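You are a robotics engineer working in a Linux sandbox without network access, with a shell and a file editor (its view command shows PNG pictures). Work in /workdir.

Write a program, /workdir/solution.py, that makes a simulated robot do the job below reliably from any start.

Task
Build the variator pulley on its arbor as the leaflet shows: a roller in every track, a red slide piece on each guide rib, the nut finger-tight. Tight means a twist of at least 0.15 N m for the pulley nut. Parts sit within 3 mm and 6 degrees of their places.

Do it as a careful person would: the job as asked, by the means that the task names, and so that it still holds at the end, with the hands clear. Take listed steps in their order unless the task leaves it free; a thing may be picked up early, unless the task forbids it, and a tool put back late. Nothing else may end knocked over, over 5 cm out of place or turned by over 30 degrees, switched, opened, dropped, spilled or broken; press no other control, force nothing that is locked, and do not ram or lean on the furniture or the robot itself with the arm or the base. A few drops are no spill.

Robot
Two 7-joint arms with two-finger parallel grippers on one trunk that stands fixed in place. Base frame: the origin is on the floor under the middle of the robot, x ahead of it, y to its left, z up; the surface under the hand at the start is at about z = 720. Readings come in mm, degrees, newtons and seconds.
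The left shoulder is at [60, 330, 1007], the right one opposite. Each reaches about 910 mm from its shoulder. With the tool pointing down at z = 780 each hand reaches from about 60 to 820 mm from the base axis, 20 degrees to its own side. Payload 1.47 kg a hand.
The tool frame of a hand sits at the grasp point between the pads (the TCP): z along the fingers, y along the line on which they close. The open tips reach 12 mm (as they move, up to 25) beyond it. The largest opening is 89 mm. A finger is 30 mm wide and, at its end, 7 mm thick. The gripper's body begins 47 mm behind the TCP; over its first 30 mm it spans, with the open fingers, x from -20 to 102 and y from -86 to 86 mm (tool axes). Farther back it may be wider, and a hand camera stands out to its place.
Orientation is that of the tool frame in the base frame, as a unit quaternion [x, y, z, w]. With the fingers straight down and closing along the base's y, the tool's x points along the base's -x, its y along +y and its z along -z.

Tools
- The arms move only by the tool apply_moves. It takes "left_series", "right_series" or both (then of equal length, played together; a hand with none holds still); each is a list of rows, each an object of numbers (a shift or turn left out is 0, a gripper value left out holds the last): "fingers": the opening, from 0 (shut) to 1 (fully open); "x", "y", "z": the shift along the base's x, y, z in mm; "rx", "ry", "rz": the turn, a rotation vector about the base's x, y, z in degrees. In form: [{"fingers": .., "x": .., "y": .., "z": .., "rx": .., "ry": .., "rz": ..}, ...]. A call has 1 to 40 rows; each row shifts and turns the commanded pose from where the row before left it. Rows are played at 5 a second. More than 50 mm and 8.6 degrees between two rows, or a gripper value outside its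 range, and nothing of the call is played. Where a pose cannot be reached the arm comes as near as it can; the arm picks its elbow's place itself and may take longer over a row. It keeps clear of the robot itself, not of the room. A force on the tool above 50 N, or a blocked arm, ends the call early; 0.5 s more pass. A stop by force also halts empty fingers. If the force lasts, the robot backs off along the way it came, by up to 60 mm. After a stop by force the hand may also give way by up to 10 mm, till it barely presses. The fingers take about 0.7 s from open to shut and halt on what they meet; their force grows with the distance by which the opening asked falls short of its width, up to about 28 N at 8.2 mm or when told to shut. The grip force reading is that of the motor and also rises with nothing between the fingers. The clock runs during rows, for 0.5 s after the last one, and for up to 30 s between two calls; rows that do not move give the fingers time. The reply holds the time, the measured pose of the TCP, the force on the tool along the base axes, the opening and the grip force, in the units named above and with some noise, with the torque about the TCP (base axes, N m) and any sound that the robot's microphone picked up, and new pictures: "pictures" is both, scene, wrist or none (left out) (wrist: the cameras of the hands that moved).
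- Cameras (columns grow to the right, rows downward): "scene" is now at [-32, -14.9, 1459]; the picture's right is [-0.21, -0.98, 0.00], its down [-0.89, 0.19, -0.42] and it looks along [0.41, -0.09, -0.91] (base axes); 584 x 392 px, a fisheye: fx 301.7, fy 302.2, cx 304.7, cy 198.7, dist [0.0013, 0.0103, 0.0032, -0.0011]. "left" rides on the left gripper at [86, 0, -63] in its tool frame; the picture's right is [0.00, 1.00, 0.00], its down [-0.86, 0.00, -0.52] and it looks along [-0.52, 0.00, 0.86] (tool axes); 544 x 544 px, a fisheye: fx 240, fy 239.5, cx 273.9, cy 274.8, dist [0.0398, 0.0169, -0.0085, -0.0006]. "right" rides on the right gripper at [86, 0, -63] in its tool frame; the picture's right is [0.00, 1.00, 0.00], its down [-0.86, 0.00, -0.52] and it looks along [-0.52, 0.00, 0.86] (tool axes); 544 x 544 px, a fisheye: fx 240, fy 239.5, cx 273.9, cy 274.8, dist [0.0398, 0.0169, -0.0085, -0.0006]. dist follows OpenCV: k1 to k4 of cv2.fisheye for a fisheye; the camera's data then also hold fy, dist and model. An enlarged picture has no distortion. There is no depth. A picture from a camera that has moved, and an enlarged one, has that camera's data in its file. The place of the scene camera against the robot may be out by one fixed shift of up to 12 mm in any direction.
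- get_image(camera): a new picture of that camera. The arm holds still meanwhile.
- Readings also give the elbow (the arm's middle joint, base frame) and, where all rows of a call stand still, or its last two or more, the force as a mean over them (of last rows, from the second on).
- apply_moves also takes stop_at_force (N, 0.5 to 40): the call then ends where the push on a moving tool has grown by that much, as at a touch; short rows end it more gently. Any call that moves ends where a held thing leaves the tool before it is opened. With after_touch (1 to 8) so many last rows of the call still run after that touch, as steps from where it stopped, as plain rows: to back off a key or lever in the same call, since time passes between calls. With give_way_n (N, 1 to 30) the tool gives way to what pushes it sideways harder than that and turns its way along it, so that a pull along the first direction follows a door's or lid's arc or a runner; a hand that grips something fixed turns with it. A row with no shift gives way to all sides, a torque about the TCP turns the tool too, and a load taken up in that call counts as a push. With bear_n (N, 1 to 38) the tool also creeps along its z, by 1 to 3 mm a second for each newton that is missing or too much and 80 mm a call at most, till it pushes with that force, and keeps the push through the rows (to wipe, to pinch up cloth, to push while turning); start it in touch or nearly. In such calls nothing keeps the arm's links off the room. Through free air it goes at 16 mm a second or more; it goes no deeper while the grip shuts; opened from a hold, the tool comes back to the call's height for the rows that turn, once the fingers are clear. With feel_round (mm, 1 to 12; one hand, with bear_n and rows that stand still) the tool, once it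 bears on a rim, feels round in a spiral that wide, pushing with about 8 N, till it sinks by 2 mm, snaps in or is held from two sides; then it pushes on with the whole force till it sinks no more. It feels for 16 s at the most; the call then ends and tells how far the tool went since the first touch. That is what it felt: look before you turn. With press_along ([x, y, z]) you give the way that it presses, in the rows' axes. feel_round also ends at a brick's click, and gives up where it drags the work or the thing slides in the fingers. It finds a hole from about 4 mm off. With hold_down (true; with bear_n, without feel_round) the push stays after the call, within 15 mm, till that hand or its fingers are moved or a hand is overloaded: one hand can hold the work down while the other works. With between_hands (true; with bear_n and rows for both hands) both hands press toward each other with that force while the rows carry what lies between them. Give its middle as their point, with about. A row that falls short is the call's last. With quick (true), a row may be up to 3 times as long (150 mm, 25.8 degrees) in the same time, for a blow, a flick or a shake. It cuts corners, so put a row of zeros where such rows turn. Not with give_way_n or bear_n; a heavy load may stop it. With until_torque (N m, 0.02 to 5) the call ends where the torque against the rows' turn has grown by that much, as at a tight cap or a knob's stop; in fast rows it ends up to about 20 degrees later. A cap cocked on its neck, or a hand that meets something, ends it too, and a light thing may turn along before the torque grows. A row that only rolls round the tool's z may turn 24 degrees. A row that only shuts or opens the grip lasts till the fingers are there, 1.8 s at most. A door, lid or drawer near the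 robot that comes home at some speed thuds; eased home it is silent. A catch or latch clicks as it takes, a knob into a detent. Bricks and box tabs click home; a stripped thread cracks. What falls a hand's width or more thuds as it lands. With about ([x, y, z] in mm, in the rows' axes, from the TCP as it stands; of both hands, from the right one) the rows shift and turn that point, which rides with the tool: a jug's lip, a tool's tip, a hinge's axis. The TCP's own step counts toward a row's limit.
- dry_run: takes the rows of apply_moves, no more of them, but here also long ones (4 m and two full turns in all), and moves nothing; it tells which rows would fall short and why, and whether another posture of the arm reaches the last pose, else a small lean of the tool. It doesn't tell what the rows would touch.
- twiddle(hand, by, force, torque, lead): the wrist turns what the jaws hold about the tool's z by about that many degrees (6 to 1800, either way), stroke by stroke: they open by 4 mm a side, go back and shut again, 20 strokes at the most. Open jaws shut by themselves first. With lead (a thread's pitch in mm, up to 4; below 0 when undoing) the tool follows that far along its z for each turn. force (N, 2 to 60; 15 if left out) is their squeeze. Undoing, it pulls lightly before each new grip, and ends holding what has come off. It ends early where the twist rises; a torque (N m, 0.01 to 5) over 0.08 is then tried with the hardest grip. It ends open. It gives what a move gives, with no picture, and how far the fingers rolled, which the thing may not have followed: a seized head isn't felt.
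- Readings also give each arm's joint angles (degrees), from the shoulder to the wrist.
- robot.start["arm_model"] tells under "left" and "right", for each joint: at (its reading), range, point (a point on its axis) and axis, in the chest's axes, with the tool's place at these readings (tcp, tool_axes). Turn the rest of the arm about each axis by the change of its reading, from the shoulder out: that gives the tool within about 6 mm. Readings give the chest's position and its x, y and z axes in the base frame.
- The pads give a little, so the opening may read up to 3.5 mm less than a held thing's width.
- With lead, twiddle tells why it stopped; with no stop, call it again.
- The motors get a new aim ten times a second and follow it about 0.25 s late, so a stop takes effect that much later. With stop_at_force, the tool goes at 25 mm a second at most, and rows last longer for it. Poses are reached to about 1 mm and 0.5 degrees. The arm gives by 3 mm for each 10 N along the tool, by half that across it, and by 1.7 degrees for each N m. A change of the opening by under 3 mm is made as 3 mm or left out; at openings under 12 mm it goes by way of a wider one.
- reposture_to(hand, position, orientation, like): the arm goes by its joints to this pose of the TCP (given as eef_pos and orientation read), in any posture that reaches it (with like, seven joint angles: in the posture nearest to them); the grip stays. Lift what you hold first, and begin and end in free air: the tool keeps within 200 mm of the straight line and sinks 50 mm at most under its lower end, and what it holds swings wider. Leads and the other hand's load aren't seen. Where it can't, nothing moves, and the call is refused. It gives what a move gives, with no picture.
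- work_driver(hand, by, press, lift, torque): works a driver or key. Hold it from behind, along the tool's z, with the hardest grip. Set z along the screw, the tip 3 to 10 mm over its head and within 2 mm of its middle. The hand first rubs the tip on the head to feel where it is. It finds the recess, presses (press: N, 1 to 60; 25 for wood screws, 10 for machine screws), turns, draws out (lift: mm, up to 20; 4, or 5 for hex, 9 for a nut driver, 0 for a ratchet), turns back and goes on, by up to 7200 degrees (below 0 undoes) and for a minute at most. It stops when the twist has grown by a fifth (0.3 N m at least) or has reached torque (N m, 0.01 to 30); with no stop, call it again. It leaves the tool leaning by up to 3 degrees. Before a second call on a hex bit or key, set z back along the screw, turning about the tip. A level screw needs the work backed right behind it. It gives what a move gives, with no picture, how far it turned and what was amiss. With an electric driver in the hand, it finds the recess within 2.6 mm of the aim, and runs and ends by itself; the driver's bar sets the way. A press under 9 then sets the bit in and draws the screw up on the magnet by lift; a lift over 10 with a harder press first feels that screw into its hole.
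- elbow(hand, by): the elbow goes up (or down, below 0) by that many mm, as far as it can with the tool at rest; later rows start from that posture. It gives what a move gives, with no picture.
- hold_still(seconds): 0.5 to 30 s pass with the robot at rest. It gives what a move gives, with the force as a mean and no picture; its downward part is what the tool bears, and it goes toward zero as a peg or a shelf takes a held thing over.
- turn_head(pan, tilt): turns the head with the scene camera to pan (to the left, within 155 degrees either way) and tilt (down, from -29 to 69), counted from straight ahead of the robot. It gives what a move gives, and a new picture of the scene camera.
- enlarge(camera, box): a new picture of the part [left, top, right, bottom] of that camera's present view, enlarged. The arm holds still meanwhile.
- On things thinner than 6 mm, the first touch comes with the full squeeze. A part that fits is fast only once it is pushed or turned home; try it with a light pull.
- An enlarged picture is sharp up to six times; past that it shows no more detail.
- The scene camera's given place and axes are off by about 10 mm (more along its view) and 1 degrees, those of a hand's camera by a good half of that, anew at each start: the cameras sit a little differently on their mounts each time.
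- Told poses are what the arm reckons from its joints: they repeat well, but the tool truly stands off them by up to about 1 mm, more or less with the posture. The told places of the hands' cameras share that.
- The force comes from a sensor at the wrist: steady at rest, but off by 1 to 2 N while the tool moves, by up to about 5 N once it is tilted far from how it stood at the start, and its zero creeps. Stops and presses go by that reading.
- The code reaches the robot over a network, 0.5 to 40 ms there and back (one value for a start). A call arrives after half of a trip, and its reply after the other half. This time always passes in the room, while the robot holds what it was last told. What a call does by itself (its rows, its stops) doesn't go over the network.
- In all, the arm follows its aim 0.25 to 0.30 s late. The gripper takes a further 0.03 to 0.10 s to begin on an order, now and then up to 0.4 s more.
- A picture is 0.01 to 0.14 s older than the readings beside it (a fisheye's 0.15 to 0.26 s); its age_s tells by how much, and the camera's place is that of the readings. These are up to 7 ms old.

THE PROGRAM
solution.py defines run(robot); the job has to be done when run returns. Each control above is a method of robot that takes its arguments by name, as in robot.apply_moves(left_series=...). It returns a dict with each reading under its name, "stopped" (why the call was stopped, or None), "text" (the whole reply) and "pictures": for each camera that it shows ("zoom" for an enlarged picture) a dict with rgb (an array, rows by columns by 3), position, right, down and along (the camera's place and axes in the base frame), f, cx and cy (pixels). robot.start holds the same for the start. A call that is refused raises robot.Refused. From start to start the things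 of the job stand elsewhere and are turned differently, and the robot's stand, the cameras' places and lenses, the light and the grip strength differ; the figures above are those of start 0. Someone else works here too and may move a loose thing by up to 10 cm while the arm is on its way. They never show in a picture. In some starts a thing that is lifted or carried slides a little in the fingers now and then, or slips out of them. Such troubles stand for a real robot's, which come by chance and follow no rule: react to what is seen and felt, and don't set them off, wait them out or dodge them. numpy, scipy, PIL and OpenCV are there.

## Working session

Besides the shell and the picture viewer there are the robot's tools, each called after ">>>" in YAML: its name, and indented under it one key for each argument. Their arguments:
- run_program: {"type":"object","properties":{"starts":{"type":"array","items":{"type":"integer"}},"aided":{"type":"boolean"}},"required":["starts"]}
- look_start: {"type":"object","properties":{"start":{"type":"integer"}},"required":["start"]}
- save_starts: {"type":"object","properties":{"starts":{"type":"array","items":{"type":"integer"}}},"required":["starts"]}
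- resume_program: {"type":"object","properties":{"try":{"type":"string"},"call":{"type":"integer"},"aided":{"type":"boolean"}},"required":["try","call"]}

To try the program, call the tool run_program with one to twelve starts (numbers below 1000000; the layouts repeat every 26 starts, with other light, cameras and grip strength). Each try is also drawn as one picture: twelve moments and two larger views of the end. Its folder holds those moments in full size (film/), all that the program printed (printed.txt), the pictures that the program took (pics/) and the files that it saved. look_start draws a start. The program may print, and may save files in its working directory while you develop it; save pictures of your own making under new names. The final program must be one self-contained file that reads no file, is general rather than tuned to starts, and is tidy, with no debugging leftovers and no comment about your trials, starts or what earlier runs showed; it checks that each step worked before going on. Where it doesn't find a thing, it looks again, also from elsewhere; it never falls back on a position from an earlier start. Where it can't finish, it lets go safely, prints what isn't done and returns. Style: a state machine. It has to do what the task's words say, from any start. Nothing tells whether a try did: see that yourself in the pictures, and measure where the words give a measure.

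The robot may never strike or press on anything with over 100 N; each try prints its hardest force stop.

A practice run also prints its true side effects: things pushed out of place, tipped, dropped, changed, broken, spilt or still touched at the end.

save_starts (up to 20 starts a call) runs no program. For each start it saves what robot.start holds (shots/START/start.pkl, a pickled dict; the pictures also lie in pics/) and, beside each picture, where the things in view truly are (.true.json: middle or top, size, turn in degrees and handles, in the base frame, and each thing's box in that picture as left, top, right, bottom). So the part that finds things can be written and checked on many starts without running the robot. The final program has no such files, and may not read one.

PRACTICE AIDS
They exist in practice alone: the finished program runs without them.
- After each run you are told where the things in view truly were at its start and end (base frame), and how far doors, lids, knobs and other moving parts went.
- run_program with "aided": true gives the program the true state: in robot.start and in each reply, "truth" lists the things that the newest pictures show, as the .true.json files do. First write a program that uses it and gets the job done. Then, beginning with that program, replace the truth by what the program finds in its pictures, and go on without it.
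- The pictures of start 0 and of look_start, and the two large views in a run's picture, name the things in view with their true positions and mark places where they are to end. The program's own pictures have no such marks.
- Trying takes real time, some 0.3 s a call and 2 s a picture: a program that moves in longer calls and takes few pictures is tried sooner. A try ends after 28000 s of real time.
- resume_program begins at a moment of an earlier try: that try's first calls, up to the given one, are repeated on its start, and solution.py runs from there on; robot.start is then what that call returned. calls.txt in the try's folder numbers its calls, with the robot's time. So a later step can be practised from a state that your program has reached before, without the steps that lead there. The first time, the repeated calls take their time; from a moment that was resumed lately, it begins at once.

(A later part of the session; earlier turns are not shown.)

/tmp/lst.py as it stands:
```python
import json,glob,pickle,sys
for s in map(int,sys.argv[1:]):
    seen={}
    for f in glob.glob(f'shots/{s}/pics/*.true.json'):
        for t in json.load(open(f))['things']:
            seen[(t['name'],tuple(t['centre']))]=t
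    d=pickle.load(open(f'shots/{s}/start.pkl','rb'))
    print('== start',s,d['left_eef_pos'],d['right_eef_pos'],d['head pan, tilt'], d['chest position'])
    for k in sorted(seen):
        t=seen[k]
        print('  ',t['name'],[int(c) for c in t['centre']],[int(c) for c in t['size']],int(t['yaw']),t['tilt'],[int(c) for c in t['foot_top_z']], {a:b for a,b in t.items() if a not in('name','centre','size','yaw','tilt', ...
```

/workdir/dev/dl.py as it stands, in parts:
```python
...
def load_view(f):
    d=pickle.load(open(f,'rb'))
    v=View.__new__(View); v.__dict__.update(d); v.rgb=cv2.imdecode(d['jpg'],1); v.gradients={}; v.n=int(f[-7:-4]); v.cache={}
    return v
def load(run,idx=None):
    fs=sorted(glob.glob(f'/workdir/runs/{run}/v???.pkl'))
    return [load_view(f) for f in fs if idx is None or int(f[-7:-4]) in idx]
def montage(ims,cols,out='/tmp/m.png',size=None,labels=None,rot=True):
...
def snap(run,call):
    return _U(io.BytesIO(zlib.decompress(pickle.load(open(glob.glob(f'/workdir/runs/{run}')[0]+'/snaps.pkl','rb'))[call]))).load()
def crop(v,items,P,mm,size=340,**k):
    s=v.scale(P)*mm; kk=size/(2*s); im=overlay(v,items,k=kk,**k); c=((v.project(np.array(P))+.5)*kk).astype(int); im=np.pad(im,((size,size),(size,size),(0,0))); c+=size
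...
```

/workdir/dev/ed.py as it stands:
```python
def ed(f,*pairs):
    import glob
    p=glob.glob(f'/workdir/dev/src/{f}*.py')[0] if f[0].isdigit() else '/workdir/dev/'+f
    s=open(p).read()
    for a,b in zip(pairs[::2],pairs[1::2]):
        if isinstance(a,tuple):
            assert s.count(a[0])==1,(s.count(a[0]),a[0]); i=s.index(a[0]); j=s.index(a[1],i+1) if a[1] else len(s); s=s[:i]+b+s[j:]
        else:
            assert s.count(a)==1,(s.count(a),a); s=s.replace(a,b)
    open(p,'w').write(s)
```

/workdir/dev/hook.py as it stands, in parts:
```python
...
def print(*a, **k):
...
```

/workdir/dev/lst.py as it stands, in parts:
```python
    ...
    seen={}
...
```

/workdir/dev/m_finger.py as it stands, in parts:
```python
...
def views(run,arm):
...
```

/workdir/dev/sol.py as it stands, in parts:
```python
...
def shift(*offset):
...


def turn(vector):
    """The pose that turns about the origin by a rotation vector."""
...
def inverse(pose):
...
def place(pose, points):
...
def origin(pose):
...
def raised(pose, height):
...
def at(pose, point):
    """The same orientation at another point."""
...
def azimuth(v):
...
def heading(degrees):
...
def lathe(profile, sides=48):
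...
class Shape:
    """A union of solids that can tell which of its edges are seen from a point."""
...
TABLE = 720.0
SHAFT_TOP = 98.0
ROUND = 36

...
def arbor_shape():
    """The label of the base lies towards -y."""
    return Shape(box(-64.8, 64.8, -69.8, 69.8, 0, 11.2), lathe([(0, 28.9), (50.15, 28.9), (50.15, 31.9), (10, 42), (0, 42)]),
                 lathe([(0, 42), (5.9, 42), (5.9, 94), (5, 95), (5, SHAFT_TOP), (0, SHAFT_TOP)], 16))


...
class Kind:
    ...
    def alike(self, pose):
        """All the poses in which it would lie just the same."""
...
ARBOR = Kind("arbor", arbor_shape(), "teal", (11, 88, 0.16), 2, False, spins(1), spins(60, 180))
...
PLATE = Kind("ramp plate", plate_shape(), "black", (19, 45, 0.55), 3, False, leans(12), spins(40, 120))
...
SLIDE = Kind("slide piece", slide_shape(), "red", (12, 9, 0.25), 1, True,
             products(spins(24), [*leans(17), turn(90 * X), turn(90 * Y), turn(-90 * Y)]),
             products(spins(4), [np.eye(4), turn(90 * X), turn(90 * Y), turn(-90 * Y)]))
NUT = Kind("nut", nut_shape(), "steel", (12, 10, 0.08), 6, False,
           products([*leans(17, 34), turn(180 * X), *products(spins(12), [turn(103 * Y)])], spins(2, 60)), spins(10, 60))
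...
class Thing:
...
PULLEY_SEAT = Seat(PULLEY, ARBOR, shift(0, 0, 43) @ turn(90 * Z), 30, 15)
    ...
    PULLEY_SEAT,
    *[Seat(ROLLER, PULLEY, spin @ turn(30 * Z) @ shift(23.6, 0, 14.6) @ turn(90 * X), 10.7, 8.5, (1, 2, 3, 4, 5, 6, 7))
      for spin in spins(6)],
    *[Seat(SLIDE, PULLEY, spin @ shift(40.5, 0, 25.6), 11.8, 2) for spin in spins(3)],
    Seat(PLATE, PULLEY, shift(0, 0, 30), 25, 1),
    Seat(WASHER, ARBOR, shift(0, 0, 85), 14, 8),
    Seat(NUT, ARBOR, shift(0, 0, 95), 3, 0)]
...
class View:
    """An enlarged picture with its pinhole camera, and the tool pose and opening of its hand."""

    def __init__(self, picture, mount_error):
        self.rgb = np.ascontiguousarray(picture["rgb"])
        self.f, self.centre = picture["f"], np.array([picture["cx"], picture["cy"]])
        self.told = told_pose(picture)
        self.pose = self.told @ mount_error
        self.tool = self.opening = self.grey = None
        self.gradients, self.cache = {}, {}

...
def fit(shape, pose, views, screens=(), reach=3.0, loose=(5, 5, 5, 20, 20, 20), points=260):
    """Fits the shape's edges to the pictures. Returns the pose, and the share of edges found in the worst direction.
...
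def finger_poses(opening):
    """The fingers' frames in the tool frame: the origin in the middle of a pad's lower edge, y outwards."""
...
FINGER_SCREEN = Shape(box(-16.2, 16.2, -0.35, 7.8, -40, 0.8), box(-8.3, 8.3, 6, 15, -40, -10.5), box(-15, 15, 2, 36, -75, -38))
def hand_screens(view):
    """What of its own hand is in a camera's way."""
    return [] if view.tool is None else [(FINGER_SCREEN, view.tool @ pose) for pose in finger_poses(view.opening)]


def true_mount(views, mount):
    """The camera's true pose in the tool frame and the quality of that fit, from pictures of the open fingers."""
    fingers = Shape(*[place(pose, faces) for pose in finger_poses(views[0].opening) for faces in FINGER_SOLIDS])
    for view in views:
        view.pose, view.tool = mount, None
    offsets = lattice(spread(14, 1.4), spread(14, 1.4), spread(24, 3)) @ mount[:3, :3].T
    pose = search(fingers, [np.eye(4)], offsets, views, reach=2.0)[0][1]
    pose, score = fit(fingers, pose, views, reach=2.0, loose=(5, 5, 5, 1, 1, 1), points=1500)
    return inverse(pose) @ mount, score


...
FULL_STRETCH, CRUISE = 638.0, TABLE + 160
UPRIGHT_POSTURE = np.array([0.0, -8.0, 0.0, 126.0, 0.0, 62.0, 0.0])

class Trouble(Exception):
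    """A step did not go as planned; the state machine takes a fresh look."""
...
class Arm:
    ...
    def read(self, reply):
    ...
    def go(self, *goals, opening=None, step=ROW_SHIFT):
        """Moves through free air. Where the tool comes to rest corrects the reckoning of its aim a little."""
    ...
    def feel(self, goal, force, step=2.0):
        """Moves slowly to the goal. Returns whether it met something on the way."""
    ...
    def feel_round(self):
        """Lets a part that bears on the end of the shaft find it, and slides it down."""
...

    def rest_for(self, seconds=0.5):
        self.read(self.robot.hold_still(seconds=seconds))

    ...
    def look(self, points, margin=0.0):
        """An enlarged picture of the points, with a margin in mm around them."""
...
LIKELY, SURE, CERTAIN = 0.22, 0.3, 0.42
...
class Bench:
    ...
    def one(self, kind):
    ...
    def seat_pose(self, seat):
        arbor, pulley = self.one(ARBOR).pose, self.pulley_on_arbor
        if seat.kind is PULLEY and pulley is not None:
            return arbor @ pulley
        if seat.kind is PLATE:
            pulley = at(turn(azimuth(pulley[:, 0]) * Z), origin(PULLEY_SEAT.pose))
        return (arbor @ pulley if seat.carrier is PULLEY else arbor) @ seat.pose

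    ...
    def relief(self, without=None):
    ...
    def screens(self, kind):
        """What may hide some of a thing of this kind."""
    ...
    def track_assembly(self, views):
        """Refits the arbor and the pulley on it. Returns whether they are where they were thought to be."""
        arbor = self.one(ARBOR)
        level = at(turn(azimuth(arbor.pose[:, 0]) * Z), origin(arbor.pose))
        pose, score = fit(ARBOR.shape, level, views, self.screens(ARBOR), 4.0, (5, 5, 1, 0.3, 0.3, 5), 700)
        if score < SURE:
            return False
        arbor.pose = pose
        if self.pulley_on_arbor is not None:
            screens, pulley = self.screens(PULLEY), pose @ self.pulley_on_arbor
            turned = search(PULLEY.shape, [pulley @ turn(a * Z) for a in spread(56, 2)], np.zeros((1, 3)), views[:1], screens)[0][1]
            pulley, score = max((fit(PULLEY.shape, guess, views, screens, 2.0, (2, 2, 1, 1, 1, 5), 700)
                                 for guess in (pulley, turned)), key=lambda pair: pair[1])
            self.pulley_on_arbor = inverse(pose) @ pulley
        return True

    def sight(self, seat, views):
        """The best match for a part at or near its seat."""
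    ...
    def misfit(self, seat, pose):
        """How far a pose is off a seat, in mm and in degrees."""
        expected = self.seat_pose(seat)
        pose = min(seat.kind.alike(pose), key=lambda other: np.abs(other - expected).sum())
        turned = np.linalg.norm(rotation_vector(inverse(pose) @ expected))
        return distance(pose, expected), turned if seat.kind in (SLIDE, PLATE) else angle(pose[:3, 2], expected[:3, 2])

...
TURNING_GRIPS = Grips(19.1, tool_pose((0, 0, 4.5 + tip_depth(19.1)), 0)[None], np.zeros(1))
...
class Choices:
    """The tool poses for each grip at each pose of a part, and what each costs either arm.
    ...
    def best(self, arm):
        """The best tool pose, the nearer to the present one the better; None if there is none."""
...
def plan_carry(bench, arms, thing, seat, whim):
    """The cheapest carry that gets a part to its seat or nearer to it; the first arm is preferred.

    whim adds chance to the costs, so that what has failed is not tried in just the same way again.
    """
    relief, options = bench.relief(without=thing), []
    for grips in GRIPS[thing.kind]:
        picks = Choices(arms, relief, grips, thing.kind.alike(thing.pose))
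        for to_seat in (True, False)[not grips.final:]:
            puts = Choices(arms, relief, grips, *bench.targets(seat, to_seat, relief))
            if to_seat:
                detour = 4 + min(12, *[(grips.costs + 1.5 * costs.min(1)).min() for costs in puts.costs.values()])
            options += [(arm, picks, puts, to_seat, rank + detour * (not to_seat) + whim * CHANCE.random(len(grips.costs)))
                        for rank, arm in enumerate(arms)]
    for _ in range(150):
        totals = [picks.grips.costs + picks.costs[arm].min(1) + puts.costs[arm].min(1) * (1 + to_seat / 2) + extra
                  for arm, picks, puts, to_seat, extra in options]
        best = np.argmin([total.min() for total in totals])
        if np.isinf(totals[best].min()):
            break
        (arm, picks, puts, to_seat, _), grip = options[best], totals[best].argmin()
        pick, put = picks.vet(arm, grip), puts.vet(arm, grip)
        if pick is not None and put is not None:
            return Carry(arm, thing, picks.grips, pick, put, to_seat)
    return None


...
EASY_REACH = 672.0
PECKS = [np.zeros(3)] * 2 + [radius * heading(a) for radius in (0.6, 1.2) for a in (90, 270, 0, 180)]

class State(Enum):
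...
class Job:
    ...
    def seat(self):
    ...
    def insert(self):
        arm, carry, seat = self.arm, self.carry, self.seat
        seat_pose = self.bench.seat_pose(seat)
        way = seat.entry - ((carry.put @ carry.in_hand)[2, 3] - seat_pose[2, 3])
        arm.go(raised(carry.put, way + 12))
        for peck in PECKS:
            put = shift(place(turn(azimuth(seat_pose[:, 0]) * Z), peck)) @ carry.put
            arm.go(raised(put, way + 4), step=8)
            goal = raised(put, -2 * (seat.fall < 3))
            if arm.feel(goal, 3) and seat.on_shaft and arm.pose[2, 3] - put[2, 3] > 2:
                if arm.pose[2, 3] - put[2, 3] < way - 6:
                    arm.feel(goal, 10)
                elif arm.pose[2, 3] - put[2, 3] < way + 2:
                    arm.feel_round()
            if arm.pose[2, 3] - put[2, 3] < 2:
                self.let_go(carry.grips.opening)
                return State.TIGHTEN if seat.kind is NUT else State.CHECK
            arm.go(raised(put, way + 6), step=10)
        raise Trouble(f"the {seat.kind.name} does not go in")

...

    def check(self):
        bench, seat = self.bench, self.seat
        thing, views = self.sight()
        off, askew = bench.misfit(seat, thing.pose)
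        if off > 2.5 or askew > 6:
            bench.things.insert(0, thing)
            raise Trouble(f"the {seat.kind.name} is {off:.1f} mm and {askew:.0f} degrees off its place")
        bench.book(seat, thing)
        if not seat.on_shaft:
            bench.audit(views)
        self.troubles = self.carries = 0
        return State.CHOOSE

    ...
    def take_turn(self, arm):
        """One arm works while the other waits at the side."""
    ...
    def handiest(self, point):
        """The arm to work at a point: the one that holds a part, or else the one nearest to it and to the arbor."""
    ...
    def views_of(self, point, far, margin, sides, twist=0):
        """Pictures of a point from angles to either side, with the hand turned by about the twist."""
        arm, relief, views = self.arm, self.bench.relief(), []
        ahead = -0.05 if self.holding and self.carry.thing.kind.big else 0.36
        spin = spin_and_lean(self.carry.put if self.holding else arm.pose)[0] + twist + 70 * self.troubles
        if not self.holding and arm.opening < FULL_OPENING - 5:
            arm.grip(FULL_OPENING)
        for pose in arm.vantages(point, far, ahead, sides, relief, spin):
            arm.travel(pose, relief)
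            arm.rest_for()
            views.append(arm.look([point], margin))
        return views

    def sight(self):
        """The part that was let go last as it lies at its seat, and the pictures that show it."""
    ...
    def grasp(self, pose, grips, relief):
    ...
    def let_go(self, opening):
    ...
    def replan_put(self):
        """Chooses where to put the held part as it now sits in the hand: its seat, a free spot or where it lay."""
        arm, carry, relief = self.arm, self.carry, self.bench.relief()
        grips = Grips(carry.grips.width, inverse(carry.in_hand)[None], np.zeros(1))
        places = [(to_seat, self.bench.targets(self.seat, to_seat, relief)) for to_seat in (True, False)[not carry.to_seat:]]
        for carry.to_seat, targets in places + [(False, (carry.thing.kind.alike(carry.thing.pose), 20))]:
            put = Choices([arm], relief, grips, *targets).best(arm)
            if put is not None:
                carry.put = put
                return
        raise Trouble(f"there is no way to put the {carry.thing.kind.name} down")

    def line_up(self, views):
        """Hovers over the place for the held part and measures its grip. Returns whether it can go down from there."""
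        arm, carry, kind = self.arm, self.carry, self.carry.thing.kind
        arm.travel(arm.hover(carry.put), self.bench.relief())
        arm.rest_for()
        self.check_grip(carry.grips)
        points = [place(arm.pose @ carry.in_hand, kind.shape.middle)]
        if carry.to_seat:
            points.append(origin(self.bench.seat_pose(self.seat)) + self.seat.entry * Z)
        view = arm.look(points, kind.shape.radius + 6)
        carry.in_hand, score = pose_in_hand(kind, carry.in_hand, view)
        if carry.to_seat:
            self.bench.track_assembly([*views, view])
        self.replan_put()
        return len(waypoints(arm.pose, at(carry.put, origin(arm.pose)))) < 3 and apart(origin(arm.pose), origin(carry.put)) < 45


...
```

```bash
cd /workdir; dev/mv 022_start22 670 679 | cut -c1-190; dev/lg 022_start22 663 712 | grep "^track sl" | cut -c1-120; dev/mv 022_start22 712 718 | cut -c1-150; dev/mv 022_start22 521 530 | cut -c1-150; python3 dev/lst.py 22 | grep -i -E "plate|pulley "; dev/py <<'E'
V=load('022_start22',[71,76,77,78,79,80]); montage([v.rgb[70:-70,70:-70] if v.n!=76 else v.rgb for v in V],3,size=440,labels=[v.n for v in V])
E
```

```text
670 984.9 left {rows=1,sum=[-0.5,-0.6,-22.4,0.0,0.2,-0.0],f=[]} -> [657.9,135.1,857.3] [0.2,-0.2,-2.1] [0.04,0.08,0.02] 36.0 27.4
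671 985.9 left {rows=2,sum=[0.1,-0.1,-8.0,-0.0,0.0,0.0],f=[]} -> [658.9,135.0,849.0] [0.0,-0.9,-2.0] [0.16,0.03,0.02] 36.0 27.9
672 989.6 left {saf=3,rows=16,sum=[-0.2,-0.1,-30.9,0.0,0.0,0.0],f=[]} -> [659.0,134.5,824.1] [0.0,-1.1,-0.3] [0.16,0.04,0.02] 36.0 28.1 stopped in row 16 (left hand)=the force on the tool ch
673 990.7 left {saf=10,rows=3,sum=[-0.0,-0.0,-5.8,0.0,0.0,0.0],f=[]} -> [659.4,134.6,823.6] [-3.6,0.0,7.0] [0.3,0.13,0.02] 36.0 27.9
674 992.1 left {rows=4,sum=[0.0,0.0,33.0,0.0,0.0,0.0],f=[]} -> [659.1,135.0,851.0] [-0.2,-0.8,-2.3] [0.15,0.01,0.02] 36.0 27.8
675 992.8 left {rows=1,sum=[-0.2,-0.1,-1.9,-0.0,0.0,0.0],f=[]} -> [658.2,134.8,849.5] [0.3,-0.7,-1.9] [0.12,0.08,0.01] 36.0 27.4
676 996.7 left {saf=3,rows=16,sum=[0.1,-0.0,-31.1,-0.0,0.1,0.0],f=[]} -> [658.6,134.8,821.7] [-0.1,-0.5,-0.4] [0.1,0.04,0.02] 36.0 28.4 stopped in row 16 (left hand)=the force on the tool ch
677 997.6 left {rows=1,sum=[0.0,0.0,0.0,0.0,0.0,0.0],f=[41.0]} -> [658.7,134.8,822.0] [0.1,-0.3,-0.3] [0.07,0.05,0.01] 41.2 0.0
678 998.8 left {rows=3,sum=[0.0,-0.1,25.0,0.0,0.0,0.0],f=[]} -> [658.4,134.9,846.7] [-0.1,-1.0,-0.6] [0.17,0.04,0.01] 41.2 0.1
679 999.5 left {rows=1,sum=[-0.0,-0.0,33.3,-0.0,0.0,0.0],f=[]} -> [658.0,135.2,879.2] [0.0,-0.6,-1.2] [0.1,0.04,0.01] 41.2 0.0
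track sliding pulley [658.0 134.5 762.4] tilt 0.1 yaw 9.5 d[0.08 0.10 0.11] r[0.1 0.1 -0.1] score 0.69 v76
track sliding pulley [658.0 134.5 762.4] tilt 0.2 yaw 9.5 d[-0.07 -0.03 -0.02] r[-0.1 0.2 -0.0] score 0.54
track sliding pulley [658.4 134.6 762.8] tilt 0.0 yaw 9.4 d[0.29 0.03 0.07] r[0.1 -0.2 -0.1] score 0.33
track sliding pulley [658.6 134.5 762.9] tilt 0.0 yaw -4.4 d[0.00 0.18 -0.05] r[0.3 0.0 -0.0] score 0.29
track sliding pulley [658.8 134.3 762.7] tilt 0.1 yaw 12.4 d[-0.31 -0.05 0.38] r[-0.3 -0.0 -6.2] score 0.53 v84
track sliding pulley [658.7 134.3 762.7] tilt 0.2 yaw 9.5 d[0.38 0.05 -0.30] r[-0.1 0.1 0.1] score 0.55
712 1045.4 left {rows=2,sum=[0.8,-0.2,-22.8,0.6,-0.2,-7.7],f=[]} -> [659.6,134.4,856.9] [-0.1,-0.9,-1.6] [0.13,0.03,0.03] 35.6 27.9
713 1046.1 left {rows=1,sum=[-0.1,0.1,-7.9,0.1,0.1,-0.1],f=[]} -> [659.7,135.1,848.8] [0.4,-1.1,-2.0] [0.17,0.08,0.03] 35.6 27.2
714 1049.8 left {saf=3,rows=16,sum=[-0.1,-0.1,-30.9,-0.1,0.1,0.1],f=[]} -> [660.0,135.0,823.9] [-0.1,-0.8,-0.4] [0.13,0.06,0.02] 35.6 27.6 stopped in 
715 1050.9 left {saf=10,rows=3,sum=[-0.0,-0.0,-5.7,0.0,0.0,0.0],f=[]} -> [660.0,135.0,823.7] [-4.3,0.8,7.1] [0.15,0.16,0.02] 35.6 27.9
716 1052.3 left {rows=4,sum=[0.0,0.0,33.0,0.0,0.0,0.0],f=[]} -> [659.2,135.2,851.2] [0.1,-0.7,-2.1] [0.11,0.04,0.02] 35.6 27.7
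717 1053.0 left {rows=1,sum=[0.0,-0.1,-2.0,-0.0,0.1,-0.1],f=[]} -> [659.3,135.1,849.0] [0.5,-0.6,-2.1] [0.09,0.1,0.03] 35.6 27.6
718 1056.5 left {saf=3,rows=16,sum=[0.0,-0.1,-31.0,-0.1,0.1,-0.1],f=[]} -> [659.9,134.7,823.8] [-0.4,-0.7,-0.6] [0.11,0.0,0.02] 35.6 28.2 stopped in r
521 747.7 left {rows=1,sum=[-1.8,-0.4,-38.7,-0.1,-1.1,0.1],f=[]} -> [699.7,141.5,841.7] [-0.2,-0.7,0.2] [0.12,-0.01,0.04] 12.9 27.6
522 748.7 left {rows=2,sum=[-0.0,0.2,-8.1,0.1,0.0,-0.0],f=[]} -> [699.7,142.5,833.3] [-0.4,-0.4,-0.4] [0.07,-0.06,0.03] 12.9 27.7
523 750.9 left {saf=3,rows=9,sum=[-0.0,-0.1,-17.8,0.1,0.0,-0.0],f=[]} -> [700.2,142.4,822.5] [0.4,-0.6,1.9] [0.07,-0.03,0.04] 12.9 27.8 stopped in row
524 751.9 left {rows=2,sum=[-0.0,-0.0,12.7,0.0,0.0,0.0],f=[]} -> [700.1,143.0,834.1] [-0.1,-0.3,-0.3] [0.05,-0.01,0.02] 12.9 27.7
525 752.6 left {rows=1,sum=[-0.1,-0.2,-1.7,0.1,0.0,-0.0],f=[]} -> [700.3,141.6,833.3] [-0.2,0.0,-0.2] [0.02,-0.03,0.01] 12.9 27.9
526 754.8 left {saf=3,rows=9,sum=[-0.2,0.2,-17.8,0.1,0.0,-0.0],f=[]} -> [700.5,141.5,822.5] [0.8,-0.3,1.6] [0.05,0.01,0.03] 12.9 27.8 stopped in row 9
527 755.8 left {rows=2,sum=[-0.1,0.1,12.7,0.0,0.0,0.0],f=[]} -> [699.3,142.0,834.2] [-0.2,-0.5,-0.5] [0.08,-0.04,0.02] 12.9 27.5
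528 756.5 left {rows=1,sum=[-0.0,0.7,-1.7,-0.1,0.1,0.0],f=[]} -> [699.7,143.2,832.5] [-0.1,-0.4,-0.3] [0.07,-0.02,0.03] 12.9 27.8
529 759.1 left {saf=3,rows=9,sum=[-0.0,-0.1,-17.6,-0.1,0.1,0.0],f=[]} -> [700.7,143.1,818.8] [0.6,-0.9,1.5] [0.1,-0.09,0.05] 12.9 27.8 stopped in row 
530 760.0 left {rows=1,sum=[0.0,0.0,0.0,0.0,0.0,0.0],f=[18.0]} -> [699.4,143.2,817.6] [-0.2,-0.6,-0.3] [0.09,-0.02,0.03] 18.5 0.1
   pulley arbor [660, 133, 769] [130, 140, 98] -79 0 [720, 818] 
   pulley nut [662, -179, 726] [25, 25, 13] 151 0 [720, 733] 
   pulley washer [749, -7, 737] [26, 26, 2] -82 0 [736, 738] 
   pulley washer [757, -62, 737] [26, 26, 2] -82 0 [736, 738] 
   ramp plate [645, 352, 741] [90, 90, 11] -87 0 [736, 747] 
   sliding pulley [503, 301, 751] [100, 100, 30] -29 0 [736, 766] 
```

View /tmp/m.png

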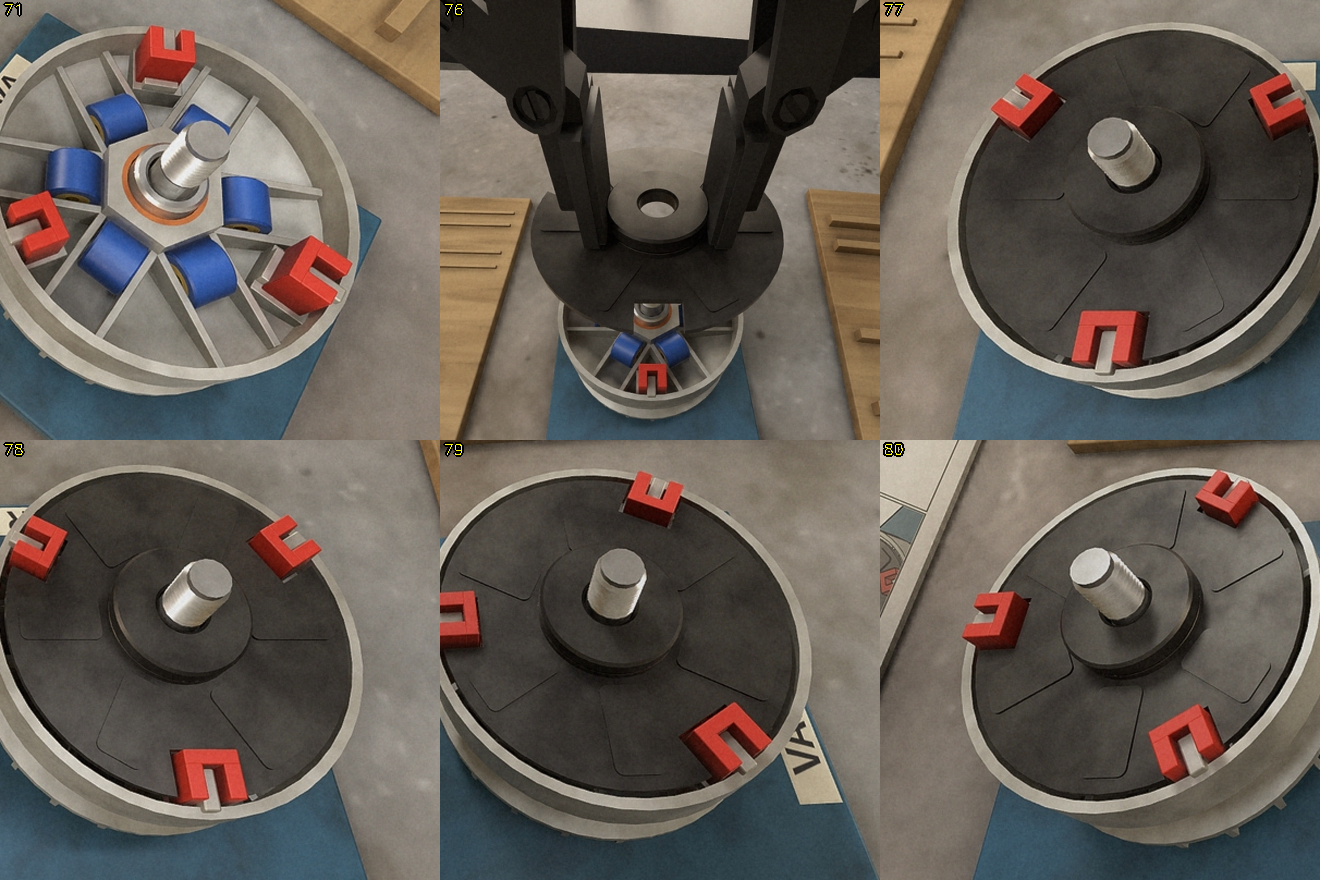

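```bash
cd /workdir; dev/py <<'E'
SH=Shape(lathe([(0, 80), (5.9, 80), (5.9, 94), (5, 95), (5, 98), (0, 98)], 16))
SH2=Shape(lathe([(0, 80), (5.9, 80), (5.9, 97), (5, 98), (0, 98)], 16))
I=[]
for run,call,idx in (('021_start22',24,[5,6]),('021_start22',24,[3,4]),('021_start22',24,[3]),('021_start22',63,[11,12]),('021_start22',63,[13,14]),('022_start22',644,[71,72]),('022_start22',663,[75,76]),('022_start22',663,[75])):
    j=snap(run,call); b=j.bench; V=load(run,idx); b.track_assembly(V); A=b.one(ARBOR).pose; P=A@b.pulley_on_arbor
    o=''
    for S in (SH,SH2):
        p,s=fit(S,A,V,b.screens(ARBOR),1.5,(1,1,.3,0,0,0)); o+=' %s %.2f'%(place(p,(0,0,96)),s)
    print(idx,place(A,(0,0,96)),place(P,(0,0,25))[:2],o)
    if idx[0] in (71,11): I+=[crop(v,[(SH,fit(SH,A,V,[],1.5,(1,1,.3,0,0,0))[0])],place(A,(0,0,90)),14,step=.7) for v in V]
montage(I,4)
E
```

```text
[5, 6] [659.03 134.95 816.04] [658.12 134.51]  [659.23 134.93 816.05] 0.35 [659.23 134.92 815.9 ] 0.36
[3, 4] [658.86 134.92 816.64] [657.97 134.5 ]  [658.85 134.92 816.63] 0.32 [658.79 134.83 816.62] 0.29
[3] [658.9  135.   816.72] [657.98 134.52]  [658.76 134.96 816.7 ] 0.30 [658.73 134.97 816.69] 0.29
[11, 12] [658.9  134.6  815.87] [657.94 134.22]  [658.9  134.53 815.97] 0.26 [658.93 134.63 815.97] 0.27
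[13, 14] [658.58 134.83 816.19] [657.68 134.35]  [658.58 134.94 816.47] 0.36 [658.51 134.96 816.3 ] 0.41
[71, 72] [658.7  135.15 816.26] [658.22 134.69]  [658.81 135.2  816.27] 0.41 [658.85 135.16 816.13] 0.42
[75, 76] [658.43 134.83 815.89] [658.12 134.48]  [658.3  134.62 815.83] 0.21 [658.4  134.73 815.86] 0.24
[75] [658.34 134.81 815.84] [658.05 134.43]  [658.23 134.54 815.84] 0.50 [658.3  134.66 815.84] 0.54
```

View /tmp/m.png

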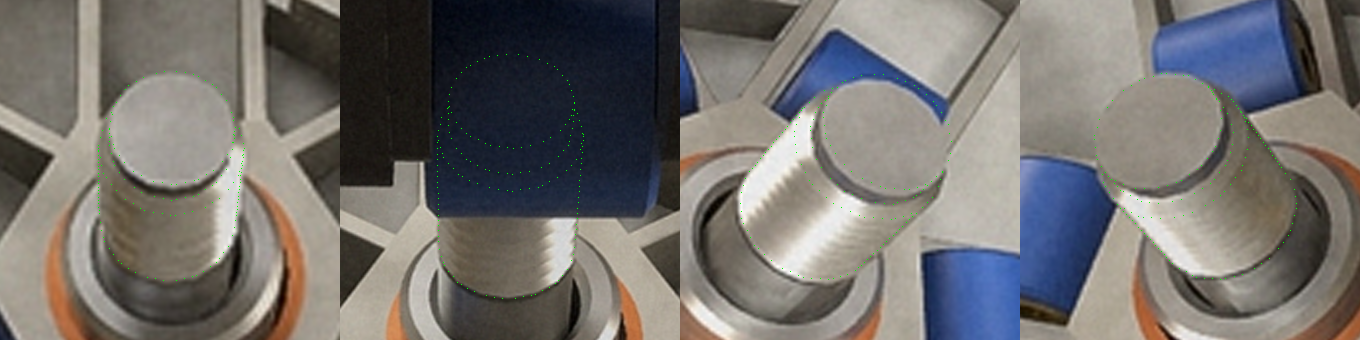

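```bash
cd /workdir/dev; python3 - <<'E'
from ed import ed
ed('15','(5.9, 94), (5, 95), (5, SHAFT_TOP)','(5.9, 97), (5, SHAFT_TOP)','shift(23.6, 0, 14.6) @ turn(90 * X), 10.7, 8.5','shift(23.5, 0, 15.7) @ turn(90 * X), 9.6, 7.5',
'shift(40.5, 0, 25.6), 11.8, 2','shift(40.6, 0, 25.8), 11.6, 2','shift(0, 0, 30), 25, 1','shift(0, 0, 25), 25, 1','shift(0, 0, 85), 14, 8','shift(0, 0, 80), 19, 10',
'SHAFT_TOP = 98.0\n','SHAFT_TOP, NUT_HOME, PITCH = 98.0, 81.0, 1.5\n')
ed('35','origin(PULLEY_SEAT.pose))\n','(origin(PULLEY_SEAT.pose) + origin(pulley)) / 2)\n',
'''        if self.pulley_on_arbor is not None:
            screens''','''        if self.pulley_on_arbor is not None:
            screens''','''            self.pulley_on_arbor = inverse(pose) @ pulley
''','''            if score > CERTAIN:
                self.pulley_on_arbor = inverse(pose) @ pulley
''','turned if seat.kind in (SLIDE, PLATE) else','turned if seat.kind is SLIDE else')
ed('20','''        self.tool = self.opening = self.grey = None
''','''        self.tool = self.opening = self.load = self.grey = None
''','and the tool pose and opening of its hand','and the tool pose, opening and load of its hand')
ed('25',('    """What of its own hand','def true_mount'),'''    """What of its own hand, and of the part in it, is in a camera's way."""
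    if view.tool is None:
        return []
    load = [(view.load.kind.shape, view.tool @ view.load.pose)] if view.load else []
    return load + [(FINGER_SCREEN, view.tool @ pose) for pose in finger_poses(view.opening)]


''')
ed('40','puts.costs[arm].min(1) * (1 + to_seat / 2) + extra\n                  for arm, picks, puts, to_seat, extra in options]','1.5 * puts.costs[arm].min(1) + extra\n                  for arm, picks, puts, _, extra in options]')
ed('30','    def rest_for','''    def twiddle(self, by):
        """Turns the held nut down its thread. Returns whether the twist rose to the one asked."""
        reply = self.read(self.robot.twiddle(hand=self.name, by=by, torque=TIGHT, lead=PITCH))
        self.aim = self.pose
        return reply

    def rest_for''','UPRIGHT_POSTURE =','TIGHT = 0.25\nUPRIGHT_POSTURE =')
ed('50','PECKS = [np.zeros(3)] * 2 + [radius * heading(a) for radius in (0.6, 1.2) for a in (90, 270, 0, 180)]',
'''PECKS = [np.eye(4), np.eye(4), *[shift(0.6 * way) for way in (Y, -Y, X, -X)], turn(1.5 * Z), turn(-1.5 * Z),
         *[shift(1.2 * heading(a)) for a in (45, 225, 135, 315)]]''',
('        seat_pose = self.bench.seat_pose(seat)\n        way','    def check(self)'),'''        target = self.bench.seat_pose(seat)
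        frame = at(turn(azimuth(target[:, 0]) * Z), origin(target))
        entry = height = seat.entry - ((carry.put @ carry.in_hand)[2, 3] - target[2, 3])
        arm.go(raised(carry.put, entry + 12))
        for peck in PECKS:
            put = frame @ peck @ inverse(frame) @ carry.put
            goal = raised(put, -2 * (seat.fall < 3))
            arm.go(raised(put, height + 4), step=8)
            if arm.feel(goal, 3) and seat.on_shaft and 2 < arm.pose[2, 3] - put[2, 3] < entry + 2:
                if arm.pose[2, 3] - put[2, 3] > entry - 6:
                    arm.feel_round()
                else:
                    arm.feel(goal, 8)
            height = arm.pose[2, 3] - put[2, 3]
            if height < 2:
                self.let_go(carry.grips.opening)
                return State.TIGHTEN if seat.kind is NUT else State.CHECK
            arm.go(raised(put, height + 8), step=8)
        raise Trouble(f"the {seat.kind.name} does not go in")

    def tighten(self):
        """Turns the nut down by its flats, a few turns at a time, with the hand upright over the shaft."""
        arm, bench = self.arm, self.bench
        nut, _ = self.sight()
        arbor = bench.one(ARBOR).pose
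        height = place(inverse(arbor), origin(nut.pose))[2]
        pose = at(turn(azimuth(nut.pose[:, 0]) * Z), place(arbor, height * Z))
        pick = Choices([arm], bench.relief(), TURNING_GRIPS, NUT.alike(pose)).best(arm)
        self.grasp(pick, TURNING_GRIPS, bench.relief())
        reply = arm.twiddle(900)
        print({k: v for k, v in reply.items() if not k.startswith(("left", "right", "text", "chest"))})
        self.let_go(40)
        self.carries += 1
        return State.TIGHTEN if self.carries < 7 and not reply["stopped"] else State.WITHDRAW

''','''            views.append(arm.look([point], margin))
''','''            views.append(arm.look([point], margin))
            views[-1].load = Thing(self.carry.thing.kind, self.carry.in_hand) if self.holding else None
''','''        if carry.to_seat:
            self.bench.track_assembly''','''        if carry.to_seat:
            view.load = Thing(kind, carry.in_hand)
            self.bench.track_assembly''',
'''        for carry.to_seat, targets in places''','''        for carry.to_seat, (poses, fall) in places''','grips, *targets).best','grips, poses, fall + 3 * (not carry.to_seat)).best')
ed('dl.py','v.cache={}','v.cache={}; v.load=None')
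E
cd ..; dev/mk 022_start22 679 -e 'STOP=lambda j: j.troubles>1'
```

```text
(no output)
```

>>> resume_program:
  try: "022_start22"
  call: 679

```text
start 22: the program ran to its end; ended at 1228 s after 138 calls; force stops 0; side effects: va roller4 on the floor; picture: runs/023_start22/film.png
truly, at the start (base frame, mm): pulley arbor middle [660.0, 133.0, 769.0], turned -79.0 degrees; pulley washer middle [749.0, -7.0, 737.0], turned -82.0 degrees; pulley washer middle [757.0, -62.0, 737.0], turned -82.0 degrees; steel sleeve middle [703.0, -55.0, 743.0], turned 49.0 degrees; sliding pulley middle [503.0, 301.0, 751.0], turned -29.0 degrees; roller weight middle [623.0, 5.0, 736.0], turned 97.0 degrees; roller weight middle [635.0, -107.0, 736.0], turned -72.0 degrees; roller weight middle [665.0, -95.0, 736.0], turned -149.0 degrees; roller weight middle [667.0, -19.0, 736.0], turned -140.0 degrees; roller weight middle [523.0, -114.0, 726.0], turned 32.0 degrees; roller weight middle [533.0, -58.0, 736.0], turned -173.0 degrees; slide piece middle [581.0, -188.0, 728.0], turned 3.0 degrees; slide piece middle [802.0, -153.0, 728.0], turned -18.0 degrees; slide piece middle [752.0, -120.0, 736.0], turned -148.0 degrees; ramp plate middle [645.0, 352.0, 741.0], turned -87.0 degrees; pulley nut middle [662.0, -179.0, 726.0], turned 151.0 degrees
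truly, at the end (base frame, mm): pulley arbor middle [659.0, 135.0, 769.0], turned -79.0 degrees; pulley washer middle [659.0, 134.0, 800.0], turned -165.0 degrees; steel sleeve middle [658.0, 134.0, 778.0], turned 44.0 degrees; sliding pulley middle [658.0, 134.0, 778.0], turned -78.0 degrees; roller weight middle [654.0, 157.0, 779.0], turned 12.0 degrees; roller weight middle [676.0, 150.0, 779.0], turned 132.0 degrees; roller weight middle [384.0, -705.0, 8.0], turned -15.0 degrees; roller weight middle [641.0, 118.0, 779.0], turned -48.0 degrees; slide piece middle [698.0, 143.0, 789.0], turned 12.0 degrees; slide piece middle [631.0, 164.0, 789.0], turned 132.0 degrees; ramp plate middle [659.0, 134.0, 793.0], turned 162.0 degrees; pulley nut middle [659.0, 135.0, 815.0], turned 71.0 degrees; roller board middle [658.0, -76.0, 730.0], turned -82.0 degrees; variator leaflet middle [925.0, -7.0, 853.0], turned -79.0 degrees; pulley board middle [581.0, 349.0, 728.0], turned -87.0 degrees; parts bag middle [874.0, 375.0, 813.0], turned -90.0 degrees
check: the ramp plate is not to be seen in its place
NING_GRIPS, bench.relief())
    ~~~~~~~~~~^^^^^^^^^^^^^^^^^^^^^^^^^^^^^^^^^^^^^
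  File "solution.py", line 1727, in grasp
    arm.travel(arm.hover(pose), relief)
               ~~~~~~~~~^^^^^^
  File "solution.py", line 966, in hover
    inwards = unit((self.shoulder - origin(pose)) * [1, 1, 0])
                                    ~~~~~~^^^^^^
  File "solution.py", line 65, in origin
    return pose[..., :3, 3].copy()
           ~~~~^^^^^^^^^^^^
TypeError: 'NoneType' object is not subscriptable

built 14
```

```bash
cd /workdir; dev/lg 023_start22 679 820 | grep -v -E "^track|^==" | cut -c1-170; dev/mv 023_start22 798 812 | cut -c1-200; wc -l solution.py; dev/py <<'E'
V=load('023_start22'); V=[V[0],V[2],*V[-2:]]; montage([v.rgb for v in V],4,size=340,labels=[v.n for v in V])
E
```

```text
sight ramp plate [658.7 135.2 777.4] tilt 1.4 yaw 11.2 d[0.58 0.34 -10.42] r[-1.3 0.6 -0.9] score 0.15 v3 v4
sight ramp plate [657.1 134.7 776.5] tilt 0.9 yaw 19.3 d[-1.13 0.31 -11.37] r[-0.0 -0.8 7.2] score 0.13
!! check: the ramp plate is not to be seen in its place
locate ramp plate [639. 353. 739.] [644.8 352.4 736.0] tilt 0.2 yaw 122.5 score 0.88
plan left ramp plate w 36 seat pick [644.8 352.4 763.0] spin -132 lean 0@130 put [658.2 134.7 814.9] spin 117 lean 0@-48 part in tool [-0. 0. 27.04]
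in hand ramp plate d [ 0.02 -0.09 0.17] r [ 0.21 -0.15 0.2 ] score 0.52
put True [658.4 134.5 815.2] spin 117 lean 1@42
sight ramp plate [659.6 134.4 787.9] tilt 1.0 yaw 12.1 d[0.60 -0.59 0.21] r[0.3 -0.8 -0.3] score 0.66
misfit 0.9 0.9
misfit 0.9 0.9
locate washer [748. -6. 738.] [749.3 -6.8 736.9] tilt 0.4 yaw -3.0 score 1.06
plan left washer w 26 seat pick [747.8 -4.0 758.6] spin -61 lean 18@-61 put [661.9 136.7 828.1] spin -145 lean 18@-145 part in tool [-3.5 0. 21.6]
in hand washer d [-0.16 -0.05 0.39] r [-0.18 0.01 0.02] score 0.69
put True [661.1 136.4 828.6] spin -145 lean 18@-145
sight washer [659.1 134.5 799.7] tilt 0.8 yaw -80.7 d[0.33 -0.03 -0.18] r[-0.1 0.7 -1.9] score 0.86
misfit 0.4 0.7
misfit 0.4 0.7
locate nut [ 655. -174. 732.] [661.8 -178.9 720.7] tilt 0.2 yaw 61.5 score 0.67
locate nut [ 674. -173. 732.] [661.8 -178.9 720.7] tilt 0.2 yaw 61.5 score 0.67
locate nut [ 666. -190. 732.] [661.8 -178.9 720.7] tilt 0.2 yaw 61.5 score 0.67
plan right nut w 19.1 seat pick [666.2 -186.2 751.9] spin 121 lean 20@122 put [652.7 129.3 846.1] spin 41 lean 20@41 part in tool [-2.82 -0. 32.24]
in hand nut d [-0.86 0.11 0.6 ] r [-0.05 -0.34 -0.08] score 0.62
put True [653.3 129.8 847.4] spin 41 lean 20@41
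sight nut [659.1 134.5 809.0] tilt 1.1 yaw -79.5 d[0.18 -0.20 -6.65] r[-0.8 -0.9 -0.7] score 0.64
misfit 6.7 1.2 v31 v32
sight nut [659.0 134.7 809.0] tilt 0.6 yaw -79.7 d[0.05 -0.17 -6.47] r[-0.7 -0.4 -0.9] score 0.61
misfit 6.5 0.8
Traceback (most recent call last):
File "solution.py", line 1887, in run
job.step()
~~~~~~~~^^
File "solution.py", line 1455, in step
self.state = getattr(self, self.state.name.lower())()
~~~~~~~~~~~~~~~~~~~~~~~~~~~~~~~~~~~~~~^^
File "solution.py", line 1583, in tighten
self.grasp(pick, TURNING_GRIPS, bench.relief())
~~~~~~~~~~^^^^^^^^^^^^^^^^^^^^^^^^^^^^^^^^^^^^^
File "solution.py", line 1727, in grasp
arm.travel(arm.hover(pose), relief)
~~~~~~~~~^^^^^^
File "solution.py", line 966, in hover
inwards = unit((self.shoulder - origin(pose)) * [1, 1, 0])
~~~~~~^^^^^^
File "solution.py", line 65, in origin
return pose[..., :3, 3].copy()
~~~~^^^^^^^^^^^^
TypeError: 'NoneType' object is not subscriptable

!! NING_GRIPS, bench.relief())
~~~~~~~~~~^^^^^^^^^^^^^^^^^^^^^^^^^^^^^^^^^^^^^
File "solution.py", line 1727, in grasp
arm.travel(arm.hover(pose), relief)
~~~~~~~~~^^^^^^
File "solution.py", line 966, in hover
inwards = unit((self.shoulder - origin(pose)) * [1, 1, 0])
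~~~~~~^^^^^^
File "solution.py", line 65, in origin
return pose[..., :3, 3].copy()
~~~~^^^^^^^^^^^^
TypeError: 'NoneType' object is not subscriptable

!! built 14
799 1209.3 right {rows=1,sum=[0.4,0.6,-17.4,0.3,-0.3,-0.3],f=[]} -> [653.2,130.0,862.2] [0.0,0.4,0.0] [-0.08,-0.05,-0.03] 19.1 27.7
800 1210.2 right {rows=1,sum=[0.0,-0.1,-7.9,-0.0,-0.0,0.1],f=[]} -> [653.7,129.4,853.6] [0.0,0.1,0.0] [-0.05,-0.03,-0.02] 19.1 28.1
801 1211.7 right {saf=3,rows=5,sum=[-0.1,0.1,-8.8,-0.0,-0.0,0.1],f=[]} -> [652.8,129.7,844.5] [-0.4,0.3,0.0] [-0.06,-0.08,-0.03] 19.1 28.3
802 1212.8 right {rows=1,sum=[0.0,0.0,0.0,0.0,0.0,0.0],f=[24.1]} -> [652.8,129.7,844.5] [-0.4,0.4,0.5] [-0.08,-0.08,-0.04] 24.4 0.0
803 1214.8 right {rows=3,sum=[-0.0,0.0,25.0,0.0,0.0,0.0],f=[]} -> [652.4,129.5,869.3] [-0.5,0.2,0.4] [-0.05,-0.09,-0.04] 24.4 0.0
804 1215.5 right {rows=1,sum=[0.3,0.1,9.9,-0.0,-0.0,-0.1],f=[]} -> [653.1,129.5,879.9] [-0.4,0.6,0.1] [-0.1,-0.1,-0.05] 24.4 0.2
805 1216.9 right {rows=1,sum=[0.0,0.0,0.0,0.0,0.0,0.0],f=[88.8]} -> [652.9,130.3,879.7] [-0.2,0.1,0.2] [-0.04,-0.06,-0.03] 88.8 0.1
806 1218.0 right {rows=2,sum=[21.0,-72.3,29.0,-7.3,7.5,0.1],f=[]} -> [674.0,57.2,908.5] [-0.2,-0.1,0.4] [0.0,-0.07,-0.01] 88.8 0.0
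807 1219.0 hold_still right {seconds=0.5} -> [673.8,57.5,908.7] [-0.1,-0.1,0.2] [0.01,-0.06,-0.01] 88.8 0.0
809 1220.7 right {rows=4,sum=[-91.5,105.0,-1.3,0.0,-0.0,0.0],f=[]} -> [581.9,162.5,907.7] [-0.2,-0.1,0.3] [0.0,-0.07,-0.01] 88.8 0.1
810 1221.7 hold_still right {seconds=0.5} -> [582.0,162.3,907.8] [-0.2,-0.1,0.3] [0.01,-0.06,-0.01] 88.8 0.0
812 1224.7 right {rows=7,sum=[-25.5,-65.6,-23.9,-3.1,-15.0,43.6],f=[]} -> [557.6,96.7,884.1] [0.0,0.1,0.3] [-0.05,-0.05,-0.02] 88.8 0.0
1897 solution.py
```

View /tmp/m.png

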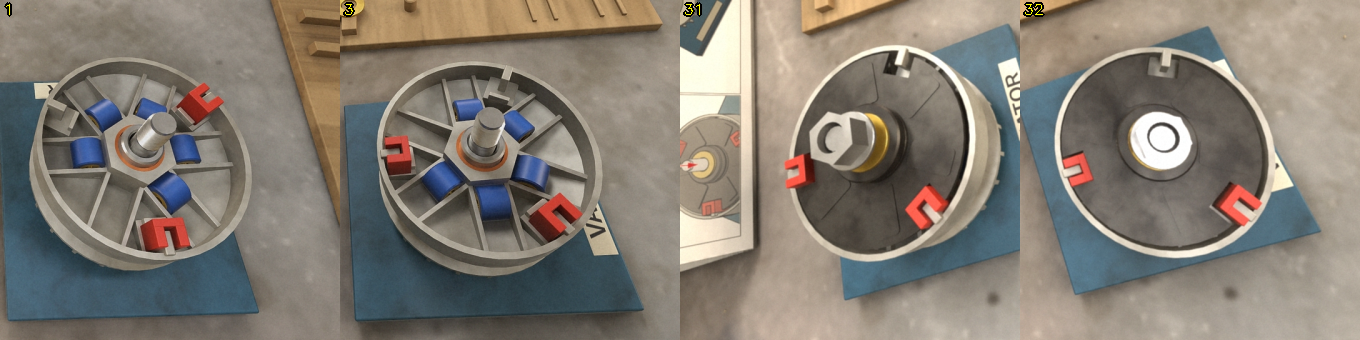

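```bash
cd /workdir/dev
python3 - <<'E'
from ed import ed
ed('15','shift(0, 0, 95), 3, 0','shift(0, 0, 89), 9, 2')
ed('50','''        arm, bench = self.arm, self.bench
        nut, _ = self.sight()
''','''        self.take_turn(self.handiest(self.bench.one(ARBOR).middle))
        arm, bench = self.arm, self.bench
        nut, _ = self.sight()
''')
E
cd ..; dev/mk 022_start22 679 -e 'STOP=lambda j: j.troubles>1
def ON_RESUME(j): j.state=State.CHOOSE'
```

```text
(no output)
```

>>> resume_program:
  try: "022_start22"
  call: 679

```text
start 22: the program ran to its end; ended at 1429 s after 212 calls; force stops 0; side effects: va roller4 on the floor; picture: runs/024_start22/film.png
truly, at the start (base frame, mm): pulley arbor middle [660.0, 133.0, 769.0], turned -79.0 degrees; pulley washer middle [749.0, -7.0, 737.0], turned -82.0 degrees; pulley washer middle [757.0, -62.0, 737.0], turned -82.0 degrees; steel sleeve middle [703.0, -55.0, 743.0], turned 49.0 degrees; sliding pulley middle [503.0, 301.0, 751.0], turned -29.0 degrees; roller weight middle [623.0, 5.0, 736.0], turned 97.0 degrees; roller weight middle [635.0, -107.0, 736.0], turned -72.0 degrees; roller weight middle [665.0, -95.0, 736.0], turned -149.0 degrees; roller weight middle [667.0, -19.0, 736.0], turned -140.0 degrees; roller weight middle [523.0, -114.0, 726.0], turned 32.0 degrees; roller weight middle [533.0, -58.0, 736.0], turned -173.0 degrees; slide piece middle [581.0, -188.0, 728.0], turned 3.0 degrees; slide piece middle [802.0, -153.0, 728.0], turned -18.0 degrees; slide piece middle [752.0, -120.0, 736.0], turned -148.0 degrees; ramp plate middle [645.0, 352.0, 741.0], turned -87.0 degrees; pulley nut middle [662.0, -179.0, 726.0], turned 151.0 degrees
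truly, at the end (base frame, mm): pulley arbor middle [659.0, 135.0, 769.0], turned -79.0 degrees; pulley washer middle [659.0, 135.0, 800.0], turned -72.0 degrees; steel sleeve middle [659.0, 134.0, 778.0], turned 44.0 degrees; sliding pulley middle [660.0, 134.0, 778.0], turned -78.0 degrees; roller weight middle [664.0, 111.0, 779.0], turned -168.0 degrees; roller weight middle [638.0, 142.0, 779.0], turned -108.0 degrees; roller weight middle [655.0, 157.0, 779.0], turned 12.0 degrees; roller weight middle [677.0, 149.0, 779.0], turned 132.0 degrees; roller weight middle [642.0, 118.0, 779.0], turned -48.0 degrees; slide piece middle [699.0, 143.0, 789.0], turned 11.0 degrees; slide piece middle [632.0, 165.0, 789.0], turned 132.0 degrees; slide piece middle [455.0, -321.0, 725.0], turned -100.0 degrees; ramp plate middle [659.0, 134.0, 793.0], turned 42.0 degrees; pulley nut middle [659.0, 135.0, 807.0], turned 57.0 degrees; pulley board middle [581.0, 349.0, 728.0], turned -87.0 degrees; plaster flake middle [309.0, 647.0, 721.0], turned -32.0 degrees
{'stopped': None, 'clock': 1287.7, 'head pan, tilt': [0.0, 50.1], 'fingers rolled': 900.0, 'strokes': 6, 'pictures': {}}
{'stopped': None, 'clock': 1363.0, 'head pan, tilt': [0.0, 50.1], 'fingers rolled': 900.0, 'strokes': 6, 'pictures': {}}
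{'stopped': 'the twist at the wrist rose to the torque asked for', 'clock': 1422.4, 'head pan, tilt': [0.0, 50.1], 'fingers rolled': 368.0, 'strokes': 5, 'pictures': {}}
built 14
```

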